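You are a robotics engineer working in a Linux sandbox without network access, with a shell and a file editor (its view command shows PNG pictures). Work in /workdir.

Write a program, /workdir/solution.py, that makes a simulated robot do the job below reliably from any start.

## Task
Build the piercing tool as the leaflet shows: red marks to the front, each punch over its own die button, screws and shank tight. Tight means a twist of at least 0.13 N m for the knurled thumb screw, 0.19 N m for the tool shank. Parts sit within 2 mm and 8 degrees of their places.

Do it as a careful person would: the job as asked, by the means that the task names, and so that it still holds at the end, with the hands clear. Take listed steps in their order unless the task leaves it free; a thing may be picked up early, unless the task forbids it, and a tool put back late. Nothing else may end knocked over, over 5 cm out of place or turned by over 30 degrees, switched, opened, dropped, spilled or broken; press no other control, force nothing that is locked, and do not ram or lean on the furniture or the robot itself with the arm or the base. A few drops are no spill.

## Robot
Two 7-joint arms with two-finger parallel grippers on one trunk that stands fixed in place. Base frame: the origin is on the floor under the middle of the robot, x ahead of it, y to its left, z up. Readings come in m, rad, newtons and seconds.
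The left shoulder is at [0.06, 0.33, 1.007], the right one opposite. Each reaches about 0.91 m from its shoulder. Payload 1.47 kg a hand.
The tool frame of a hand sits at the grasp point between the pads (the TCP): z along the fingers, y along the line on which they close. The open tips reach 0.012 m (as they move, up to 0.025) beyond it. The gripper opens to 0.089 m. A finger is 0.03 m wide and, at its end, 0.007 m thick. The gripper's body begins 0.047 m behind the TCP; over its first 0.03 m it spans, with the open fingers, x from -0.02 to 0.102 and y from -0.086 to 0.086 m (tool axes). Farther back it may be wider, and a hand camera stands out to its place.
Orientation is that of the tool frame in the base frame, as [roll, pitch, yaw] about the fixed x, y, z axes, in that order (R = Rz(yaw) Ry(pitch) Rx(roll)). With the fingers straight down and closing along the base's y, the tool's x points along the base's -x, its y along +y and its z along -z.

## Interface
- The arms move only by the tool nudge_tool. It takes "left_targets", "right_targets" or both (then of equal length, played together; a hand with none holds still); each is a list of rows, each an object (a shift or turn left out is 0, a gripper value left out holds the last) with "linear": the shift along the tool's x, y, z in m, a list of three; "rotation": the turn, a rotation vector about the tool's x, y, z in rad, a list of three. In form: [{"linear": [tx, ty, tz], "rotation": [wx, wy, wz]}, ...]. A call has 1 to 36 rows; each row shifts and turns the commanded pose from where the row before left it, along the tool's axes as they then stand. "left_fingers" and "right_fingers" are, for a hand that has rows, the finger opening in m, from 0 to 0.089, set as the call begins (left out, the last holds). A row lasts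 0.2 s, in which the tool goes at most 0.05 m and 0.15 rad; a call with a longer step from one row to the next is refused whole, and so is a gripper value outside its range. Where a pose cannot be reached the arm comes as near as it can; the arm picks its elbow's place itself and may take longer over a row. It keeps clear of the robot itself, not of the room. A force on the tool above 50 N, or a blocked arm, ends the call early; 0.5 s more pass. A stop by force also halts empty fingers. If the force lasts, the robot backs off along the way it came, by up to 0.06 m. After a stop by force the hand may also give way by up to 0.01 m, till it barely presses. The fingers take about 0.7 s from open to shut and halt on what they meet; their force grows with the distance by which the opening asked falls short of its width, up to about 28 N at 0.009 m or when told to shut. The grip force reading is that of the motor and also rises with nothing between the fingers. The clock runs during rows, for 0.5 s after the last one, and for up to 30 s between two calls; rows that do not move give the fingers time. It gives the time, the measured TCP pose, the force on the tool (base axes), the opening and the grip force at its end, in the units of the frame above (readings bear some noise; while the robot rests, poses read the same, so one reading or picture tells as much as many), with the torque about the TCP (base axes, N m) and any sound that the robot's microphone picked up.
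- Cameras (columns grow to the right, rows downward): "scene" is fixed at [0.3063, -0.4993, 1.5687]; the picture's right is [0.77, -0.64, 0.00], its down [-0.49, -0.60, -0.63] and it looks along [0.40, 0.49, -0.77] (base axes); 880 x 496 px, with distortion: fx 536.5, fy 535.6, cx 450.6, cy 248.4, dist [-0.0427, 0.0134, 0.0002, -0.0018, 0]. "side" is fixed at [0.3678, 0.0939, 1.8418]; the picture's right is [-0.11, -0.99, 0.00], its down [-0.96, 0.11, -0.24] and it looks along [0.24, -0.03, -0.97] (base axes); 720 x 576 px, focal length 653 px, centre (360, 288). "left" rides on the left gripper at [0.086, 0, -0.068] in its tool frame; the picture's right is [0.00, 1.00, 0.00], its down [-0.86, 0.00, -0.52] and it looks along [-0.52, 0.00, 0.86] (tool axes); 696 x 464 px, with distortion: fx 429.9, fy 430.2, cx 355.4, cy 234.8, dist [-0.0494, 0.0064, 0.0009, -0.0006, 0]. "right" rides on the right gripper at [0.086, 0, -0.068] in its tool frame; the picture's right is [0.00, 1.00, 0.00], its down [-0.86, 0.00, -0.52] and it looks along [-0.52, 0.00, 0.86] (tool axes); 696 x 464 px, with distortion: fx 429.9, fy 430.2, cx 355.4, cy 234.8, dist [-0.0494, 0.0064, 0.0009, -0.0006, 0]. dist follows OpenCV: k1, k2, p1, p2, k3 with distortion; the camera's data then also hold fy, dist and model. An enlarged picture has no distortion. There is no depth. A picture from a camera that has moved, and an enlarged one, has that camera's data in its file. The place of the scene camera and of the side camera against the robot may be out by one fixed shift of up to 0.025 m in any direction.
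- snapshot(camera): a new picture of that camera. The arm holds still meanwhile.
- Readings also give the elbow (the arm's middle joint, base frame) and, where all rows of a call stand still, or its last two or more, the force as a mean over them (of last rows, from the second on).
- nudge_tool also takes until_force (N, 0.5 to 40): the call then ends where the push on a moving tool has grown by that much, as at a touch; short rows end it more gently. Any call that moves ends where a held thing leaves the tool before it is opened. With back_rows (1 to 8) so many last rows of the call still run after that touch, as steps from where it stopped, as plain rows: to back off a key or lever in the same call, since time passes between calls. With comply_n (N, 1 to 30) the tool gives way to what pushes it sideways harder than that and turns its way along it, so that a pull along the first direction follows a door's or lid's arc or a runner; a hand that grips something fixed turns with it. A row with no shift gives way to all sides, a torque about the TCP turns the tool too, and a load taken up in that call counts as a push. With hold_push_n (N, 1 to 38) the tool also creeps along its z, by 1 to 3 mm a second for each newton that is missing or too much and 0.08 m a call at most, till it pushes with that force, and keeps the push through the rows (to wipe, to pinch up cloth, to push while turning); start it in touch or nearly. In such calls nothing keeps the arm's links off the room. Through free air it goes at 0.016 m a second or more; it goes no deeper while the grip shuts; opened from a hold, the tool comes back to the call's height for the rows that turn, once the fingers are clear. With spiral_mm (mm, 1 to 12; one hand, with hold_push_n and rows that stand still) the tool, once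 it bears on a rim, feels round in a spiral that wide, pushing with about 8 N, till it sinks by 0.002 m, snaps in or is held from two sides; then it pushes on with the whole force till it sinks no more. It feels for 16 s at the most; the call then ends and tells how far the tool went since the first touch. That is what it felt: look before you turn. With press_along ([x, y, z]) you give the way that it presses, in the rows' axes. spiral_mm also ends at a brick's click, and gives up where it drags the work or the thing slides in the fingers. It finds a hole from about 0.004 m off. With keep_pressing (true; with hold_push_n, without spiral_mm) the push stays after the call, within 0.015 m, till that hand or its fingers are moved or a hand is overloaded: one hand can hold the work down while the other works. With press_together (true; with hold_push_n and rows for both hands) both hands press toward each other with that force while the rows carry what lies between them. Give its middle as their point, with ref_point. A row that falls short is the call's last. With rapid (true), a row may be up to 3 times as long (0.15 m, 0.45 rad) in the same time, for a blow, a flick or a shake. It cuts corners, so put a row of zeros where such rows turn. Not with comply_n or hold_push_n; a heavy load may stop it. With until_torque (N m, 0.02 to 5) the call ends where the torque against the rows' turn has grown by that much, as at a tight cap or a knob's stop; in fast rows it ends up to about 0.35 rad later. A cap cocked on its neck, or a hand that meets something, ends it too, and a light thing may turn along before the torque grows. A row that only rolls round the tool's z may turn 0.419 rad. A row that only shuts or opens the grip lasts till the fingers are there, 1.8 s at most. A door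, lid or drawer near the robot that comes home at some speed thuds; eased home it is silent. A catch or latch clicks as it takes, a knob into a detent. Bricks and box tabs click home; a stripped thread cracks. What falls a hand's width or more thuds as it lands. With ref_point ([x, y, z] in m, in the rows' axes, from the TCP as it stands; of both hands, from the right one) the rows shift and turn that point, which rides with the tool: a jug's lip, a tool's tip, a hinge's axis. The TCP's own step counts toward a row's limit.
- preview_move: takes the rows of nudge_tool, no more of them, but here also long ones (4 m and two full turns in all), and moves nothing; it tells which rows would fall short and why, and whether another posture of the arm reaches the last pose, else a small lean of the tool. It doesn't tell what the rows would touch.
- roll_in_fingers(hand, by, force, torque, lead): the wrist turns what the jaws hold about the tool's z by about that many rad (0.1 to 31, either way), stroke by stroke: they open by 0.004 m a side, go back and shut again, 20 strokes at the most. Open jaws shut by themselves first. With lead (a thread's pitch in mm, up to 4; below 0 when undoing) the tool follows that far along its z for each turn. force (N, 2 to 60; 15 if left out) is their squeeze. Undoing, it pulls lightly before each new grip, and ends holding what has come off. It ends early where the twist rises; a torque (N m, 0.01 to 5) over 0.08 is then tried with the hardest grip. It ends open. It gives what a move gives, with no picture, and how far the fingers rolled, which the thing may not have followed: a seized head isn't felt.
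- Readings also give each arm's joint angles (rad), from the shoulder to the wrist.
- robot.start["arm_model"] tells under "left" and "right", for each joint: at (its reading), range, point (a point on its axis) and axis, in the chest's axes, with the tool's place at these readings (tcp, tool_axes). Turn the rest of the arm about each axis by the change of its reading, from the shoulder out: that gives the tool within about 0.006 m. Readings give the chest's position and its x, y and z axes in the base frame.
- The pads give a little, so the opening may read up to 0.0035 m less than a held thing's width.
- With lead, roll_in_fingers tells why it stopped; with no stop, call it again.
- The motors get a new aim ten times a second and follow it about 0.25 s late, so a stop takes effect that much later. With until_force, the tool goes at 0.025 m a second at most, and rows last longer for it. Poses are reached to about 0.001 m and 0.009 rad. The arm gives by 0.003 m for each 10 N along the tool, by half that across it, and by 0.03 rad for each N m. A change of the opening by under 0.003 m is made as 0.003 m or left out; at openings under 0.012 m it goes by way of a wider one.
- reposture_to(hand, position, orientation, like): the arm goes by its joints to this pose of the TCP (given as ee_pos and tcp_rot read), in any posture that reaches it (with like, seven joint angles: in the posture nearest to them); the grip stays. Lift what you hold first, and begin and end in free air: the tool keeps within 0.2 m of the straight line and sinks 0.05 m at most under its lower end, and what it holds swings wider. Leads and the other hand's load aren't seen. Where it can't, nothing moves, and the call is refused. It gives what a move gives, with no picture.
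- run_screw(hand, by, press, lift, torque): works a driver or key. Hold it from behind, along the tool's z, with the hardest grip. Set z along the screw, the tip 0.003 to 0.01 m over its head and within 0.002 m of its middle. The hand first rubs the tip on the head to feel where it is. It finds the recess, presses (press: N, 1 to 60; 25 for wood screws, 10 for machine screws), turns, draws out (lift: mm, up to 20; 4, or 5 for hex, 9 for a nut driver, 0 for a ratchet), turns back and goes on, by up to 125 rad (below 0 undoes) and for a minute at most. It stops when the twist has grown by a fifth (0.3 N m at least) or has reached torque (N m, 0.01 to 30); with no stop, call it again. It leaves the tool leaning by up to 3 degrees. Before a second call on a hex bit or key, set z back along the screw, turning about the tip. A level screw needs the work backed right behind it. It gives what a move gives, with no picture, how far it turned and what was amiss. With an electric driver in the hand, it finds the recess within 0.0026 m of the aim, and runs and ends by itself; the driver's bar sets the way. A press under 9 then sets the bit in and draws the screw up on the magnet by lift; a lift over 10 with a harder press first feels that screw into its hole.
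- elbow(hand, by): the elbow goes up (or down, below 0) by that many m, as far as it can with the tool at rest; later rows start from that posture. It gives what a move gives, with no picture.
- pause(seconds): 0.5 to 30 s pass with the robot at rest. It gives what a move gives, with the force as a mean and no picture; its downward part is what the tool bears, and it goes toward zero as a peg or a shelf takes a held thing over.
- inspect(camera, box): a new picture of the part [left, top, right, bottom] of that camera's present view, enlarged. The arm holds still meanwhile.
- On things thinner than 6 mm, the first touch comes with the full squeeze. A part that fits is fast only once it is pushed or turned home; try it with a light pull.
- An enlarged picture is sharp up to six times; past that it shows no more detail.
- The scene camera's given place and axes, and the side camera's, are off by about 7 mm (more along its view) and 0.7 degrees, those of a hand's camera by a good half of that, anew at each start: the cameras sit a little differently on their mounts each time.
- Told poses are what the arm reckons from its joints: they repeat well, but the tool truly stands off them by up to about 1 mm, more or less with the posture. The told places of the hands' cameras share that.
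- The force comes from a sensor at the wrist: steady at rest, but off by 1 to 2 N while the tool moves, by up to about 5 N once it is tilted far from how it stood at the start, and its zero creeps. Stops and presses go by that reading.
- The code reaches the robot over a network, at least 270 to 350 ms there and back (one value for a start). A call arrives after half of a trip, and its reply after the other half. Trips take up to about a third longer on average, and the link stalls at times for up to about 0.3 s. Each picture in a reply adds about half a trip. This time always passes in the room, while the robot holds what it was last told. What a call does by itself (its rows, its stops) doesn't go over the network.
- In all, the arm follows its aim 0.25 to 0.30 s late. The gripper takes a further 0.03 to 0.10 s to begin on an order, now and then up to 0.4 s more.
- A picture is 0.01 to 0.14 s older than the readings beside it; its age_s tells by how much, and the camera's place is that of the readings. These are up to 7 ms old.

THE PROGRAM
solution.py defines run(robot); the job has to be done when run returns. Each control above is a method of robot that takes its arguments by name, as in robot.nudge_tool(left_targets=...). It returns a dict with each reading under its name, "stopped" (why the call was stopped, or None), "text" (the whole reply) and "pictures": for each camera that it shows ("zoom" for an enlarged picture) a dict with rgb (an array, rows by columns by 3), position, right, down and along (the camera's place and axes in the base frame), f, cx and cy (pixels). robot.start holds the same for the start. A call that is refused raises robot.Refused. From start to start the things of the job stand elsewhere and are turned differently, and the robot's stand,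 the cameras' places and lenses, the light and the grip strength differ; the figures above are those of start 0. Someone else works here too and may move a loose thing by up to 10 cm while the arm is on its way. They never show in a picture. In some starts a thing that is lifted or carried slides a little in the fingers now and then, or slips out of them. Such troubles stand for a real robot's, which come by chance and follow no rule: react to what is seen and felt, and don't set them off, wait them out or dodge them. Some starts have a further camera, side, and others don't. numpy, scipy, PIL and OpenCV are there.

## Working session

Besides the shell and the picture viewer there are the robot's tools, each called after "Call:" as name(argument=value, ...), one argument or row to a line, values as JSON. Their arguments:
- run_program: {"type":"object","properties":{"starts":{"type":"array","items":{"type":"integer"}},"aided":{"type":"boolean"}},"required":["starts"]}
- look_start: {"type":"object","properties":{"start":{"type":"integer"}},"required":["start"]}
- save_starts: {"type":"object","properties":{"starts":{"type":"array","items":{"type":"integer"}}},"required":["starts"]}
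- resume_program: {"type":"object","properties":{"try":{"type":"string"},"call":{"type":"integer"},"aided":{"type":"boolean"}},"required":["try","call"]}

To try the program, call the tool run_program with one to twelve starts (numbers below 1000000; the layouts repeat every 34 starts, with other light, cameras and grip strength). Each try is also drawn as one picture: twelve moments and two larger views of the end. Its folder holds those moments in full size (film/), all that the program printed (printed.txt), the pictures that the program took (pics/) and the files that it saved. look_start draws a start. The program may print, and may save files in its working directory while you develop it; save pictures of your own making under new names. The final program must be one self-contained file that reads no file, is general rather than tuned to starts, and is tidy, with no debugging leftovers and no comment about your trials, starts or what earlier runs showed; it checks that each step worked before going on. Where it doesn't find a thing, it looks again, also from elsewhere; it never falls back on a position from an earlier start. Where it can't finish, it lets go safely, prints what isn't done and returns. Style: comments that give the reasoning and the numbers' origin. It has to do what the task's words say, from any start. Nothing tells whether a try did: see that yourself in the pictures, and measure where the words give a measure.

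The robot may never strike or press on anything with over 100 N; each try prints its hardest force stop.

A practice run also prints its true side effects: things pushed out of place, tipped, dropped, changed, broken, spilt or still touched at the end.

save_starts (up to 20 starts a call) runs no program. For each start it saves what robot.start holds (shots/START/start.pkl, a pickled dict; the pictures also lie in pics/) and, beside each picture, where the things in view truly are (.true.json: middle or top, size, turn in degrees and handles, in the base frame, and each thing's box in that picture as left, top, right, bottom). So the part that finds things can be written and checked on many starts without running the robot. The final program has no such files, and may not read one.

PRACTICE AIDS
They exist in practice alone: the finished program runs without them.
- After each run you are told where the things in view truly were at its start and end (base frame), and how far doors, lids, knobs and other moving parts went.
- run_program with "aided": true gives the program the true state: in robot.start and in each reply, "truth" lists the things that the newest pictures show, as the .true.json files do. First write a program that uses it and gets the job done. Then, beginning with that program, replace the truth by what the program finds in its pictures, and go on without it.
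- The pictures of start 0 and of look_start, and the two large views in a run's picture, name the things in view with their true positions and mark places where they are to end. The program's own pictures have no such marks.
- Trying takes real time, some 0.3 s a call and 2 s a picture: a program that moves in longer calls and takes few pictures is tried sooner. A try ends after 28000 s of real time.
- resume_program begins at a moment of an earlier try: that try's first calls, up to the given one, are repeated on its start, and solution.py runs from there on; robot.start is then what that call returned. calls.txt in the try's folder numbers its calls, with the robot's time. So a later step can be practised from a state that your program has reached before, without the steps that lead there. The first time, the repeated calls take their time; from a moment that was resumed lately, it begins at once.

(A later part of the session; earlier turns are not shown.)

```bash
cd /workdir && cp -r src dev/src_044 && wc src/*.py && cat src/a_geometry.py src/b_parts.py src/c_vision.py
```

```text
   224   1064   8712 src/a_geometry.py
   217   1642  11933 src/b_parts.py
   302   2145  16086 src/c_vision.py
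   289   1929  15458 src/d_arm.py
   136   1125   7816 src/e_grips.py
   214   1666  12814 src/f_scene.py
   343   3004  22542 src/g_plans.py
   511   3372  27834 src/h_job.py
  2236  15947 123195 total
from collections import namedtuple
from contextlib import suppress
from copy import copy
from itertools import islice, product

import cv2
import numpy as np
from scipy import fft, ndimage
from scipy.optimize import least_squares
from scipy.spatial.transform import Rotation

MM = 0.001
DEG = np.pi / 180
EX, EY, EZ = np.eye(3)


class Trouble(Exception):
    """A step did not work out as planned."""


# ---------------------------------------------------------------- geometry
# A pose is a 4 x 4 matrix; stacks of poses have leading axes.

def turn(vector):
    return Rotation.from_rotvec(vector).as_matrix()


def turn_vector(matrix):
    return Rotation.from_matrix(matrix).as_rotvec()


def pose(place=(0, 0, 0), axes=np.eye(3)):
    place, axes = np.asarray(place, float), np.asarray(axes, float)
    result = np.zeros(np.broadcast_shapes(place.shape[:-1], axes.shape[:-2]) + (4, 4))
    result[..., :3, :3], result[..., :3, 3], result[..., 3, 3] = axes, place, 1
    return result


def at_mm(x=0, y=0, z=0, yaw=0):
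    return pose(np.array([x, y, z]) * MM, turn(EZ * yaw))


def inverse(frame):
    axes = np.swapaxes(frame[..., :3, :3], -1, -2)
    return pose(-(axes @ frame[..., :3, 3:])[..., 0], axes)


def carry(frame, points):
    """Points given in a frame, in the coordinates that the frame is given in."""
    return np.asarray(points) @ frame[:3, :3].T + frame[:3, 3]


def shifted(frame, shift):
    result = frame.copy()
    result[..., :3, 3] += shift
    return result


def turned_about(frame, point, vector):
    axes = turn(vector)
    return pose(point - axes @ point, axes) @ frame


def unit(vectors):
    return vectors / (np.linalg.norm(vectors, axis=-1, keepdims=True) + 1e-12)


def wrap(angle, period=2 * np.pi):
    return (angle + period / 2) % period - period / 2


def yaw_of(frame):
    return np.arctan2(frame[..., 1, 0], frame[..., 0, 0])


def tilt_of(frame):
    return np.arccos(np.clip(frame[..., 2, 2], -1, 1))


def on_floor(frame, height):
    """The level pose under a frame, at that height."""
    return pose([*frame[:2, 3], height], turn(yaw_of(frame) * EZ))


def changed(frame, change):
    """A pose shifted along and turned about its own axes by six numbers."""
    return frame @ pose(change[:3], turn(change[3:]))


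def difference(one, other):
    """The six numbers that change one pose into the other."""
    step = inverse(one) @ other
    return np.r_[step[:3, 3], turn_vector(step[:3, :3])]


def spread_in(frame, doubt):
    """Doubts along and about the axes that a frame is given in, as a covariance in its own."""
    back = inverse(frame)
    axes = back[:3, :3]
    adjoint = np.block([[axes, np.cross(back[:3, 3], axes.T).T], [np.zeros((3, 3)), axes]])
    return adjoint @ np.diag(np.square(doubt)) @ adjoint.T


def spread_about(frame, point, doubt):
    """The same for doubts about a point of the frame's own."""
    return spread_in(shifted(frame, -carry(frame, point)), doubt)


def apart(one, other):
    """Distance and angle between two poses."""
    return np.linalg.norm(difference(one, other).reshape(2, 3), axis=1)


def leaning(azimuth, lean):
    """Tool axes with the fingers down, leaning toward azimuth, the camera on that side."""
    azimuth, lean = np.broadcast_arrays(azimuth, lean)
    out = np.stack([np.cos(azimuth), np.sin(azimuth), 0 * azimuth], -1)
    cos, sin = np.cos(lean)[..., None], np.sin(lean)[..., None]
    x, z = cos * out + sin * EZ, sin * out - cos * EZ
    return np.stack([x, np.cross(z, x), z], -1)


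class Solid:
    """A box, or a cylinder about its z, for clearances and lines of sight."""

    def __init__(self, frame, half, round_=False):
        self.frame, self.half, self.round = frame, np.asarray(half, float), round_

    def moved(self, frame):
        return Solid(frame @ self.frame, self.half, self.round)

    def distance(self, points):
        local = np.abs((points - self.frame[:3, 3]) @ self.frame[:3, :3])
        if self.round:
            local = np.stack([np.hypot(local[..., 0], local[..., 1]), local[..., 2]], -1)
        over = local - (self.half[1:] if self.round else self.half)
        return np.linalg.norm(np.maximum(over, 0), axis=-1) + np.minimum(over.max(-1), 0)

    def cut(self, starts, rays, grow=0.0):
        """At what share of their length rays enter and leave the solid, grown by that much."""
        start = (starts - self.frame[:3, 3]) @ self.frame[:3, :3]
        ray = rays @ self.frame[:3, :3] + 1e-9
        half = self.half + grow
        one, other = (-half - start) / ray, (half - start) / ray
        enter, leave = np.minimum(one, other).max(-1), np.maximum(one, other).min(-1)
        if self.round:
            start, ray = start[..., :2], ray[..., :2]
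            square = (ray ** 2).sum(-1)
            middle = -(ray * start).sum(-1) / square
            spread = middle ** 2 - ((start ** 2).sum(-1) - half[0] ** 2) / square
            spread = np.where(spread > 0, np.sqrt(np.abs(spread)), -np.inf)
            enter, leave = np.maximum(enter, middle - spread), np.minimum(leave, middle + spread)
        return enter, leave

    def hides(self, eye, points, grow):
        enter, leave = self.cut(eye, points - eye, grow)
        return np.maximum(enter, 0) < np.minimum(leave, 1)

    def surface(self, spacing):
        """Points all over the solid's surface."""
        least = 3 if self.round else 2
        lines = [np.linspace(-h, h, max(least, int(np.ceil(2 * h / spacing)) + 1)) for h in self.half]
        grid = np.stack(np.meshgrid(*lines, indexing='ij'), -1).reshape(-1, 3)
        grid = grid[(np.abs(grid) > self.half - 1e-9).any(1)]
        if self.round:
            flat = grid[:, :2]
            flat *= (np.abs(flat).max(1) / (np.linalg.norm(flat, axis=1) + 1e-12))[:, None]
        return carry(self.frame, grid)


def box(x, y, z):
    """A box between pairs of limits in mm."""
    limits = np.array([x, y, z], float) * MM
    return Solid(pose(limits.mean(1)), np.abs(limits[:, 1] - limits[:, 0]) / 2)


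def post(diameter, z, x=0, y=0):
    """An upright cylinder; measures in mm."""
    half = np.array([diameter, diameter, z[1] - z[0]]) * MM / 2
    return Solid(at_mm(x, y, (z[0] + z[1]) / 2), half, True)


class Relief:
    """The height of all that stands on the table, on a grid of 1 mm.

    What lies above the relief can be reached, and left again, straight from above.
    """
    CORNER, SIZE = np.array([0.25, -0.75]), np.array([900, 1500])

    def __init__(self, solids, floor):
        heights = np.full(self.SIZE, floor, np.float32)
        for solid in solids:
            middle = solid.frame[:2, 3] - self.CORNER
            extent = np.abs(solid.frame[:2, :3]) @ solid.half
            low, high = np.clip(np.array([middle - extent, middle + extent]) / MM + [[0], [2]],
                                0, self.SIZE).astype(int)
            cells = np.moveaxis(np.mgrid[low[0]:high[0], low[1]:high[1]], 0, -1)
            enter, leave = solid.cut(np.insert(cells * MM + self.CORNER, 2, 0, -1), EZ)
            patch = heights[low[0]:high[0], low[1]:high[1]]
            np.maximum(patch, np.where(enter < leave, leave, floor), out=patch)
        self.widened = {0: heights}

    def ground(self, x, y):
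        """The height at these places of what is broad enough to bear a small part."""
        broad = cv2.morphologyEx(self.widened[0], cv2.MORPH_OPEN, np.ones((21, 21)))
        cells = [((value - start) / MM).astype(np.float32) for value, start in zip((x, y), self.CORNER)]
        return cv2.remap(broad, cells[1], cells[0], cv2.INTER_NEAREST, borderMode=cv2.BORDER_REPLICATE)

    def rise(self, frames, points, clearance):
        """How far each frame must rise for its points to clear all within so many mm sideways."""
        if clearance not in self.widened:
            # A square and a diamond together widen by a regular octagon.
            square = round(0.41 * clearance)
            heights = cv2.dilate(self.widened[0], np.ones((2 * square + 1,) * 2))
            self.widened[clearance] = cv2.dilate(
                heights, cv2.getStructuringElement(cv2.MORPH_CROSS, (3, 3)), iterations=clearance - square)
        grid = (shifted(frames, -np.r_[self.CORNER, 0]).reshape(-1, 4, 4)[:, :3] / MM).astype(np.float32)
        points = np.insert(points, 3, 1, 1).T.astype(np.float32)
        result = np.zeros(len(grid))
        for first in range(0, len(grid), 100):
            x, y, z = np.swapaxes(grid[first:first + 100] @ points, 0, 1)
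            under = cv2.remap(self.widened[clearance], y, x, cv2.INTER_NEAREST, borderMode=cv2.BORDER_REPLICATE)
            result[first:first + 100] = (under - z * MM).max(1)
        return result.reshape(frames.shape[:-2])


# ---------------------------------------------------------------- the parts
# Measures are in mm, taken from enlarged pictures of the parts. In the frame of
# a part x runs to the right and y to the rear as the leaflet shows it; the
# origin is the middle of its underside (of the top face for the base and the tray).

def circle(diameter, x=0, y=0):
    angles = np.linspace(0, 2 * np.pi, 48, endpoint=False)
    return np.stack([np.cos(angles), np.sin(angles)], 1) * diameter / 2 + [x, y]


def chamfered(length, width, chamfer, x=0):
    a, b, c = length / 2, width / 2, chamfer
    half = np.array([[a, c - b], [a, b - c], [a - c, b], [c - a, b]])
    return np.vstack([half, -half]) + [x, 0]


def flatted(diameter, flat, x=0):
    """A circle with a flat at its front, as the die buttons and their seats have."""
    points = circle(diameter, x)
    points[:, 1] = np.maximum(points[:, 1], -flat)
    return points


def profile(kind, play, x=0):
    """The cutting profile of a punch, widened all round by play."""
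    corners, radius = {'round': ([[0, 0]], 5), 'oblong': ([[0, 3], [0, -3]], 3),
                       'square': ([[4, 4], [-4, 4], [-4, -4], [4, -4]], 0.5),
                       'triangular': ([[0, 4.3], [-4.2, -3.2], [4.2, -3.2]], 0.8)}[kind]
    points = (np.array(corners)[:, None] + circle(2 * (radius + play))).reshape(-1, 2)
    return cv2.convexHull(points.astype(np.float32))[:, 0] + np.array([x, 0.0])


def straight_sides(outline):
    """The ends of an outline's straight sides."""
    sides = np.stack([outline, np.roll(outline, 1, 0)], 1)
    return list(sides[np.linalg.norm(sides[:, 0] - sides[:, 1], axis=1) > 4])


def ribbed(diameter, heights, upright):
    """Points and directions of the ribs on a round wall: a knurl's upright ones, or a spring's coils."""
    points = np.vstack([np.insert(circle(diameter)[::2], 2, z, 1) for z in heights]) * MM
    return points, np.tile(EZ, (len(points), 1)) if upright else unit(np.cross(EZ, points))


RED, WARM, GREY, BLUE, BLACK = range(5)


class Shape:
    """What a thing looks like and the room that it takes.

    loops: (outline, height) of level edges, the top one first. walls: (outline, low, high)
    of upright walls, which show their two sides and the near half of their lower edge.
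    mark: the middle of the red mark. hue: the colour of its top, and of its walls.
    lines: the ends of short, straight edges on the top, which tell how it is turned.
    grain: ribs, whose direction is known but not their place.
    """

    def __init__(self, solids, loops, walls=(), mark=None, hue=GREY, lines=(), grain=()):
        self.solids, self.walls, self.hue, self.grain = solids, walls, hue, grain
        self.lines = [np.insert(ends, 2, loops[0][1], 1) * MM for ends in lines]
        self.mark = None if mark is None else (mark + np.outer([-3, 0, 3], EX)) * MM
        points, tangents, index = [], [], []
        for number, (corners, z) in enumerate(list(loops) + [wall[:2] for wall in walls]):
            closed = np.vstack([corners, corners[:1]])
            run = np.r_[0, np.cumsum(np.linalg.norm(np.diff(closed, axis=0), axis=1))]
            # Long outlines are sampled more thinly, so that the holes keep their say.
            count = int(np.clip(run[-1] / 1.5, 24, 130))
            where = (np.arange(count) + 0.5) * run[-1] / count
            on = [np.stack([np.interp(where + ahead, run, closed[:, 0]),
                            np.interp(where + ahead, run, closed[:, 1]), 0 * where + z], 1)
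                  for ahead in (0, -0.3, 0.3)]
            points.append(on[0] * MM)
            tangents.append(unit(on[2] - on[1]))
            index.append(np.full(count, number))
        self.points, self.tangents, self.loop = map(np.concatenate, (points, tangents, index))
        self.under = self.loop >= len(loops)
        self.hull = np.vstack([solid.surface(np.inf) for solid in solids])
        self.skin = np.vstack([solid.surface(8 * MM) for solid in solids])
        self.middle = (self.hull.min(0) + self.hull.max(0)) / 2
        # Points that show its colour: a small part may be seen from any side.
        rim = self.loop == 0
        self.face = (0.3 * self.middle + 0.7 * self.skin if walls else
                     self.points[rim] + 3 * MM * np.cross(EZ, self.tangents[rim]))

    def edges(self, eye):
        """Points, directions and loop numbers of the edges that are turned to the eye."""
        facing = (np.cross(self.tangents, EZ) * (eye - self.points)).sum(1) > 0
        keep = ~self.under | facing | (eye[2] < self.points[:, 2])
        points, tangents, loops = [self.points[keep]], [self.tangents[keep]], [self.loop[keep]]
        for number, (corners, low, high) in enumerate(self.walls):
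            sight = (corners - eye[:2] / MM) @ [1, 1j]
            angles = np.angle(sight / sight.mean())
            if np.ptp(angles) < 2:
                heights = np.arange(low + 0.7, high, 1.4)
                for corner in corners[[angles.argmin(), angles.argmax()]]:
                    points.append((np.r_[corner, 0] + heights[:, None] * EZ) * MM)
                    tangents.append(np.tile(EZ, (len(heights), 1)))
                    loops.append(np.full(len(heights), -1 - number))
        return np.vstack(points), np.vstack(tangents), np.concatenate(loops)


STATIONS = {'round': -43, 'square': -20, 'oblong': 20, 'triangular': 43}
DOWEL_HOLES = [(-31, -19), (49, 19)]
SCREW_HOLES = [(-31, 19), (31, -19)]
PILLARS = [-78, 78]
PILLAR_HEIGHT = 100
BASE_HEIGHT = 22
TRAY_HEIGHT = 24


def plate(length, width, height, chamfer, holes, marked=True, solids=(), loops=(), hue=GREY):
    faces = [(outline, height) for outline in [chamfered(length, width, chamfer)] + holes]
    body = box((-length / 2, length / 2), (-width / 2, width / 2), (0, height))
    return Shape([body, *solids], faces + list(loops),
                 mark=(-47, 2.5 - width / 2, height) if marked else None, hue=hue)


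< truncated lines 354-475 >
...  self.tone = np.log(cv2.GaussianBlur(self.rgb, (0, 0), 0.8) + 25)

    @property
    def camera(self):
        return self.tool @ self.mount

    def project(self, points):
        local = carry(inverse(self.camera), points)
        x, y = np.moveaxis(local[..., :2] / np.maximum(local[..., 2:], 1e-3), -1, 0)
        k1, k2, p1, p2, k3 = self.lens
        r2 = np.minimum(x * x + y * y, 2)
        scale = 1 + r2 * (k1 + r2 * (k2 + r2 * k3))
        bent = np.stack([x * scale + 2 * p1 * x * y + p2 * (r2 + 2 * x * x),
                         y * scale + 2 * p2 * x * y + p1 * (r2 + 2 * y * y)], -1)
        return bent * self.focal + self.centre

    def sees(self, points, hidden_by=()):
        """Which points lie in the picture with nothing known in front of them."""
        pixels, eye = self.project(points), self.camera[:3, 3]
        seen = ((pixels > 3) & (pixels < np.array(self.rgb.shape[1::-1]) - 4)).all(-1)
        for solid in hidden_by:
            seen &= ~solid.hides(eye, points, -0.2 * MM)
        return seen

    def colours(self, points):
        return sample(self.rgb, self.project(points)[None])[0]


def sample(image, pixels):
    pixels = pixels.astype(np.float32)
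    return cv2.remap(image, pixels[..., 0], pixels[..., 1], cv2.INTER_LINEAR,
                     borderMode=cv2.BORDER_REPLICATE)


def measure_edges(view, shape, frame, blur, hidden_by=()):
    """Look to either side of each visible edge point for the picture's edge.

    Returns the points, the directions across the line of sight in which they were
    searched, the distances to the edges found (m), how plain these are (0 to 1) and
    the loops that the points belong to.
    """
    eye = view.camera[:3, 3]
    points, tangents, loops = shape.edges(carry(inverse(frame), eye))
    points, tangents = carry(frame, points), tangents @ frame[:3, :3].T
    seen = view.sees(points, [s.moved(frame) for s in shape.solids] + list(hidden_by))
    points, tangents = points[seen], tangents[seen]
    across = unit(np.cross(tangents, points - eye))
    if not len(points):
        return points, across, np.zeros(0), np.zeros(0), loops[seen]
    pixel = np.median(np.linalg.norm(points - eye, axis=1)) / view.focal[0]
    blur = max(blur, pixel)
    step = max(0.7 * pixel, blur / 6)
    offsets = np.arange(-np.ceil(3 * blur / step), np.ceil(3 * blur / step) + 1) * step
    borders = np.r_[offsets - step / 2, offsets[-1] + step / 2]
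    lines = points[:, None] + borders[:, None] * across[:, None]
    tones = sum(sample(view.tone, view.project(lines + along * tangents[:, None]))
                for along in np.array([-1, 0, 1]) * max(1.5 * pixel, 0.3 * MM)) / 3
    # Change of tone over about the width of a sharp edge.
    change = np.linalg.norm(np.diff(tones, axis=1), axis=2) * max(1, 2.5 * pixel / step)
    # Peaks count, and a faint edge nearly as much as a strong one beside it.
    crest = (change / (ndimage.maximum_filter1d(change, 5, axis=1) + 1e-9)) ** 4
    plain = crest * change ** 2 / (change ** 2 + 0.15 ** 2)
    votes = plain * np.exp(-0.5 * (offsets / blur) ** 2)
    found = (votes ** 2 @ offsets) / ((votes ** 2).sum(1) + 1e-12)
    return points, across, found, votes.max(1), loops[seen]


# support: the share of the edges that were found. spread: the covariance of the pose in its own axes.
Fit = namedtuple('Fit', 'frame support spread')


def fit(views, shape, frame, blurs, doubt=FREE, hidden_by=()):
    """Move a shape till its edges lie on those of the pictures.

    blurs: the widths of the search (mm), round by round. doubt: how far off the first
    guess may be along and about its own axes, or the covariance of that.
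    """
    spread = np.diag(np.square(doubt)) if np.ndim(doubt) == 1 else doubt
    result, prior, state = Fit(frame, 0.0, spread), np.linalg.inv(spread), np.zeros(6)
    for blur in np.asarray(blurs) * MM:
        measured = [measure_edges(view, shape, frame, blur, view.fingers + list(hidden_by)) for view in views]
        points, across, found, plain, _ = map(np.concatenate, zip(*measured))
        if len(found) < 12:
            break
        rows = np.hstack([across @ frame[:3, :3], np.cross(points - frame[:3, 3], across) @ frame[:3, :3]])
        change = np.zeros(6)
        for _ in range(4):
            # Neighbouring points share their errors, so each counts as if it were 2 blurs off.
            weight = plain / (1 + ((found - rows @ change) / (0.5 * blur)) ** 2) / (2 * blur) ** 2
            spread = np.linalg.inv((rows.T * weight) @ rows + prior)
            change = spread @ ((rows.T * weight) @ found - prior @ state)
        state += change
        frame = changed(frame, change)
        result = Fit(frame, plain.mean(), spread)
    return result


def turned_to_lines(view, shape, frame):
    """A frame turned about its z till the shape's lines, each averaged along its length, look sharpest."""
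    frames = [frame @ at_mm(yaw=yaw) for yaw in np.arange(-15, 15, 0.5) * DEG]
    total = 0
    for start, end in shape.lines:
        across = np.outer(np.arange(-0.6, 0.6, 0.07) * MM, unit(np.cross(EZ, end - start)))
        strip = np.linspace(start, end, 29)[2:-2, None] + across
        tones = np.array([sample(view.tone, view.project(carry(turned, strip))).mean(0) for turned in frames])
        sharpness = (np.diff(tones, axis=1) ** 2).sum((1, 2)) + 1e-9
        total += sharpness / sharpness.mean()
    return frames[np.argmax(total)] if shape.lines else frame


def fit_near(view, shape, frame):
    """The best fit from guesses all round a frame, as a camera may be 10 mm off its place; or None.

    A true fit finds 0.7 to 0.95 of the edges, one that has slipped along the long ones about half.
    """
    if shape is PADS:
        view = copy(view)
        view.fingers = []
    fits = []
    for shift in sorted(product(range(-12, 13, 6), repeat=3), key=np.linalg.norm):
        fits.append(fit([view], shape, frame @ at_mm(*shift), SEARCH, (0.01,) * 3 + (0.02,) * 3))
        if fits[-1].support > 0.8:
            break
    return max((found for found in fits if found.support > 0.5), key=lambda found: found.support, default=None)


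def shift_to_pads(view):
    """Shift a view's camera on its tool, in place, till it shows the open pads where they are."""
    pads = view.tool @ PADS_ON_TOOL
    found = fit_near(view, PADS, pads)
    if found:
        view.mount[:3, 3] += (pads - found.frame)[:3, 3] @ view.tool[:3, :3]


def calibrate(views, base):
    """Find where the camera of these views sits on its tool, in place, and return the base's pose.

    Each view shows the level base from another side, and the open pads at their known
    place. Told poses are off by up to 1 mm and bevels blur the base's size, hence its
    distance, so every sighting is allowed that much for itself.
    """
    mount, sightings = views[0].mount, []
    for view, shape in product(views, (BASE, PADS)):
        found = fit_near(view, shape, base if shape is BASE else view.tool @ PADS_ON_TOOL)
        if found:
            sight = np.r_[carry(inverse(found.frame), view.camera[:3, 3]), 0, 0, 0] * 0.008
            slack = np.diag(np.square([0.5 * MM] * 3 + [DEG, DEG, 0.1 * DEG if shape is BASE else DEG]))
            weigh = np.linalg.cholesky(np.linalg.inv(found.spread + slack + np.outer(sight, sight))).T
            sightings.append((view.tool, inverse(view.camera) @ found.frame, shape is BASE, weigh))
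    if sum(is_base for _, _, is_base, _ in sightings) < 2:
        raise Trouble('the base cannot be made out from close by')

    def poses(state):
        return changed(mount, state[:6]), changed(base, np.insert(state[6:], 3, [0, 0]))

    def misses(state):
        camera, place = poses(state)
        return np.concatenate([state[:6] / np.repeat([5 * MM, DEG], 3)] + [
            weigh @ difference(tool @ camera @ seen, place if is_base else tool @ PADS_ON_TOOL)
            for tool, seen, is_base, weigh in sightings])
    mount[:], base = poses(least_squares(misses, np.zeros(10), loss='soft_l1', x_scale=MM).x)
    return base


def likeness(views, shape, frame, hidden_by=(), least=0.3, lenience=0.5):
    """How well the pictures bear out a shape at a pose, from 0 to 1.

    Every loop counts alike, since the plates differ only in some of their holes. A marked
    plate must show red at its mark. least: the share of the edges that must be in sight.
    lenience: the share of the face that may have another colour than its own.
    """
    edges, tints = [], {shape.hue: [], RED: []}
    for view in views:
        screens = view.fingers + list(hidden_by)
        edges.append(measure_edges(view, shape, frame, 0.6 * MM, screens)[3:])
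        for hue, points in ((shape.hue, shape.face), (RED, shape.mark)):
            if hue is not None and points is not None:
                points = carry(frame, points)
                tints[hue] += list(hues(view.colours(points))[view.sees(points, screens), hue])
    plain, loops = map(np.concatenate, zip(*edges))
    if len(plain) < max(least * (~shape.under).sum(), 12):
        return 0.0
    numbers, counts = np.unique(loops, return_counts=True)
    score = np.average([plain[loops == number].mean() for number in numbers], weights=np.minimum(counts, 16))
    return score * np.prod([min(1, lenience + np.mean(tint)) for tint in tints.values() if tint])


def hues(rgb):
    """How RED, WARM (brass, brown board), GREY, BLUE and BLACK colours are; the green table is none of these."""
    red, green, blue = np.moveaxis(np.log(rgb + 10), -1, 0)
    warm = np.clip((red - blue - 0.3) / 0.2, 0, 1)
    grey = np.clip((0.18 - green + (red + blue) / 2) / 0.1, 0, 1) * (1 - warm)
    return np.clip(np.stack([(red - green - 1.2 * np.abs(green - blue) - 0.2) / 0.3, warm, grey,
                             (blue - red - 0.35) / 0.2, grey * np.clip((100 - rgb.max(-1)) / 30, 0, 1)], -1), 0, 1)


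class Plan:
    """Pictures redrawn as one map of the table, each spot from its steepest view.

    The map is true for what lies at one height, or that far above a relief. around: a
    spot to draw a small, fine map of from one picture, in which slanted sight is allowed for.
    """

    def __init__(self, views, height, relief=None, hidden_by=(), around=None):
        if around is None:
            self.cell, self.sight = 2 * MM, 100 * EZ
            x, y = np.meshgrid(np.arange(420, 1080) * MM, np.arange(-540, 700) * MM)
        else:
            self.cell, self.sight = 0.8 * MM, views[0].camera[:3, 3] - np.r_[around, height]
            x, y = np.meshgrid(*np.add.outer(around, np.arange(-140, 140) * self.cell / 2))
        fine = np.stack([x, y, height + (relief.ground(x, y) if relief else 0 * x)], -1)
        self.points = (fine[::2, ::2] + fine[1::2, 1::2]) / 2
        layers, steepest = np.zeros(self.points.shape[:2] + (7,), np.float32), np.zeros(self.points.shape[:2])
        for view in views:
            # Edges are taken at twice the map's grain, with their direction as a doubled angle.
            pixels = view.project(fine)
            tone = sample(view.tone, pixels)
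            slope = cv2.Sobel(tone, -1, 1, 0) / 4 + 1j * cv2.Sobel(tone, -1, 0, 1) / 4
            edge = (slope ** 2).sum(2)
            edge = edge / (np.abs(edge) + 0.09 ** 2)
            drawn = cv2.resize(np.dstack([edge.real, edge.imag, sample(view.rgb, pixels)]).astype(np.float32),
                               None, fx=0.5, fy=0.5, interpolation=cv2.INTER_AREA)
            steep = unit(view.camera[:3, 3] - self.points)[..., 2]
            better = steep > steepest
            better[better] = view.sees(self.points[better])
            better[better] = view.sees(self.points[better], view.fingers + list(hidden_by))
            steepest[better], layers[better] = steep[better], np.hstack([drawn[better, :2], hues(drawn[better, 2:])])
        layers[..., 2 + RED] = cv2.dilate(layers[..., 2 + RED], np.ones((3, 3)))
        self.size = [2 * fft.next_fast_len(length // 2 + 25, True) for length in steepest.shape]
        self.spectra = fft.rfft2(np.moveaxis(cv2.GaussianBlur(layers, (0, 0), 0.7), 2, 0), self.size)

    def scores(self, shape, frame):
        """How well a shape suits each cell of the map, at a pose that is given from that cell."""
        def on_map(vectors):
            return vectors[:, :2] - vectors[:, 2:] * self.sight[:2] / self.sight[2]

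        def cells(points):
            return np.rint(self.size[::-1] / np.array(2) - on_map(carry(frame, points)) / self.cell).astype(np.int32)

        def dots(points, weights):
            pattern = np.zeros(self.size, np.float32)
            np.add.at(pattern, tuple((cells(points)[:, ::-1] % self.size).T), weights / len(points))
            return pattern
        eye = carry(inverse(frame), self.sight)
        points, tangents = map(np.vstack, zip(shape.edges(eye)[:2], *shape.grain))
        seen = ~np.any([solid.hides(eye, points, -0.2 * MM) for solid in shape.solids], 0)
        ways = on_map(tangents[seen] @ frame[:3, :3].T) @ [1, 1j]
        edge = -np.exp(2j * np.angle(ways)) * np.abs(ways) / np.abs(ways).mean()
        patterns = {0: dots(points[seen], edge.real), 1: dots(points[seen], edge.imag)}
        if shape.walls:
            # A small part has its colour all over, and what is round it has not; but much else is grey.
            body = np.zeros(self.size, np.uint8)
            for corners, *heights in shape.walls:
                ends = np.vstack([np.insert(corners, 2, z, 1) for z in heights]) * MM
                cv2.fillConvexPoly(body, cv2.convexHull(cells(ends)), 1)
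            ring = cv2.dilate(body, np.ones((3, 3)), iterations=round(4 * MM / self.cell)) - body
            patterns[2 + shape.hue] = np.float32(0.4 * (shape.hue != GREY) * (body / body.sum() - ring / ring.sum()))
        else:
            patterns[2 + shape.hue] = dots(shape.face, 0.3)
        if shape.mark is not None:
            patterns[2 + RED] = dots(shape.mark, 0.15)
        scores = fft.irfft2(sum(self.spectra[layer] * fft.rfft2(patterns[layer]) for layer in patterns), self.size)
        return fft.ifftshift(scores)[:self.points.shape[0], :self.points.shape[1]]


def matches(plans, shape, yaws, count, posture=None):
    """The likeliest poses of a shape on maps of one area. posture: from the map, which else cuts its top."""
    posture = pose(-shape.points[0] * EZ) if posture is None else posture
    found, best = [], []
    for frame in pose(axes=turn(np.outer(yaws * DEG, EZ))) @ posture:
        scores = sum(plan.scores(shape, frame) for plan in plans)
        for _ in range(max(3, count // 3)):
            _, score, _, cell = cv2.minMaxLoc(scores)
            cv2.circle(scores, cell, 8, -9, -1)
            found.append((score, shifted(frame, plans[0].points[cell[1], cell[0]])))
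    for _, frame in sorted(found, key=lambda match: -match[0]):
        if len(best) < count and all(np.any(apart(frame, other) > (5 * plans[0].cell, 20 * DEG)) for other in best):
            best.append(frame)
    return best
```

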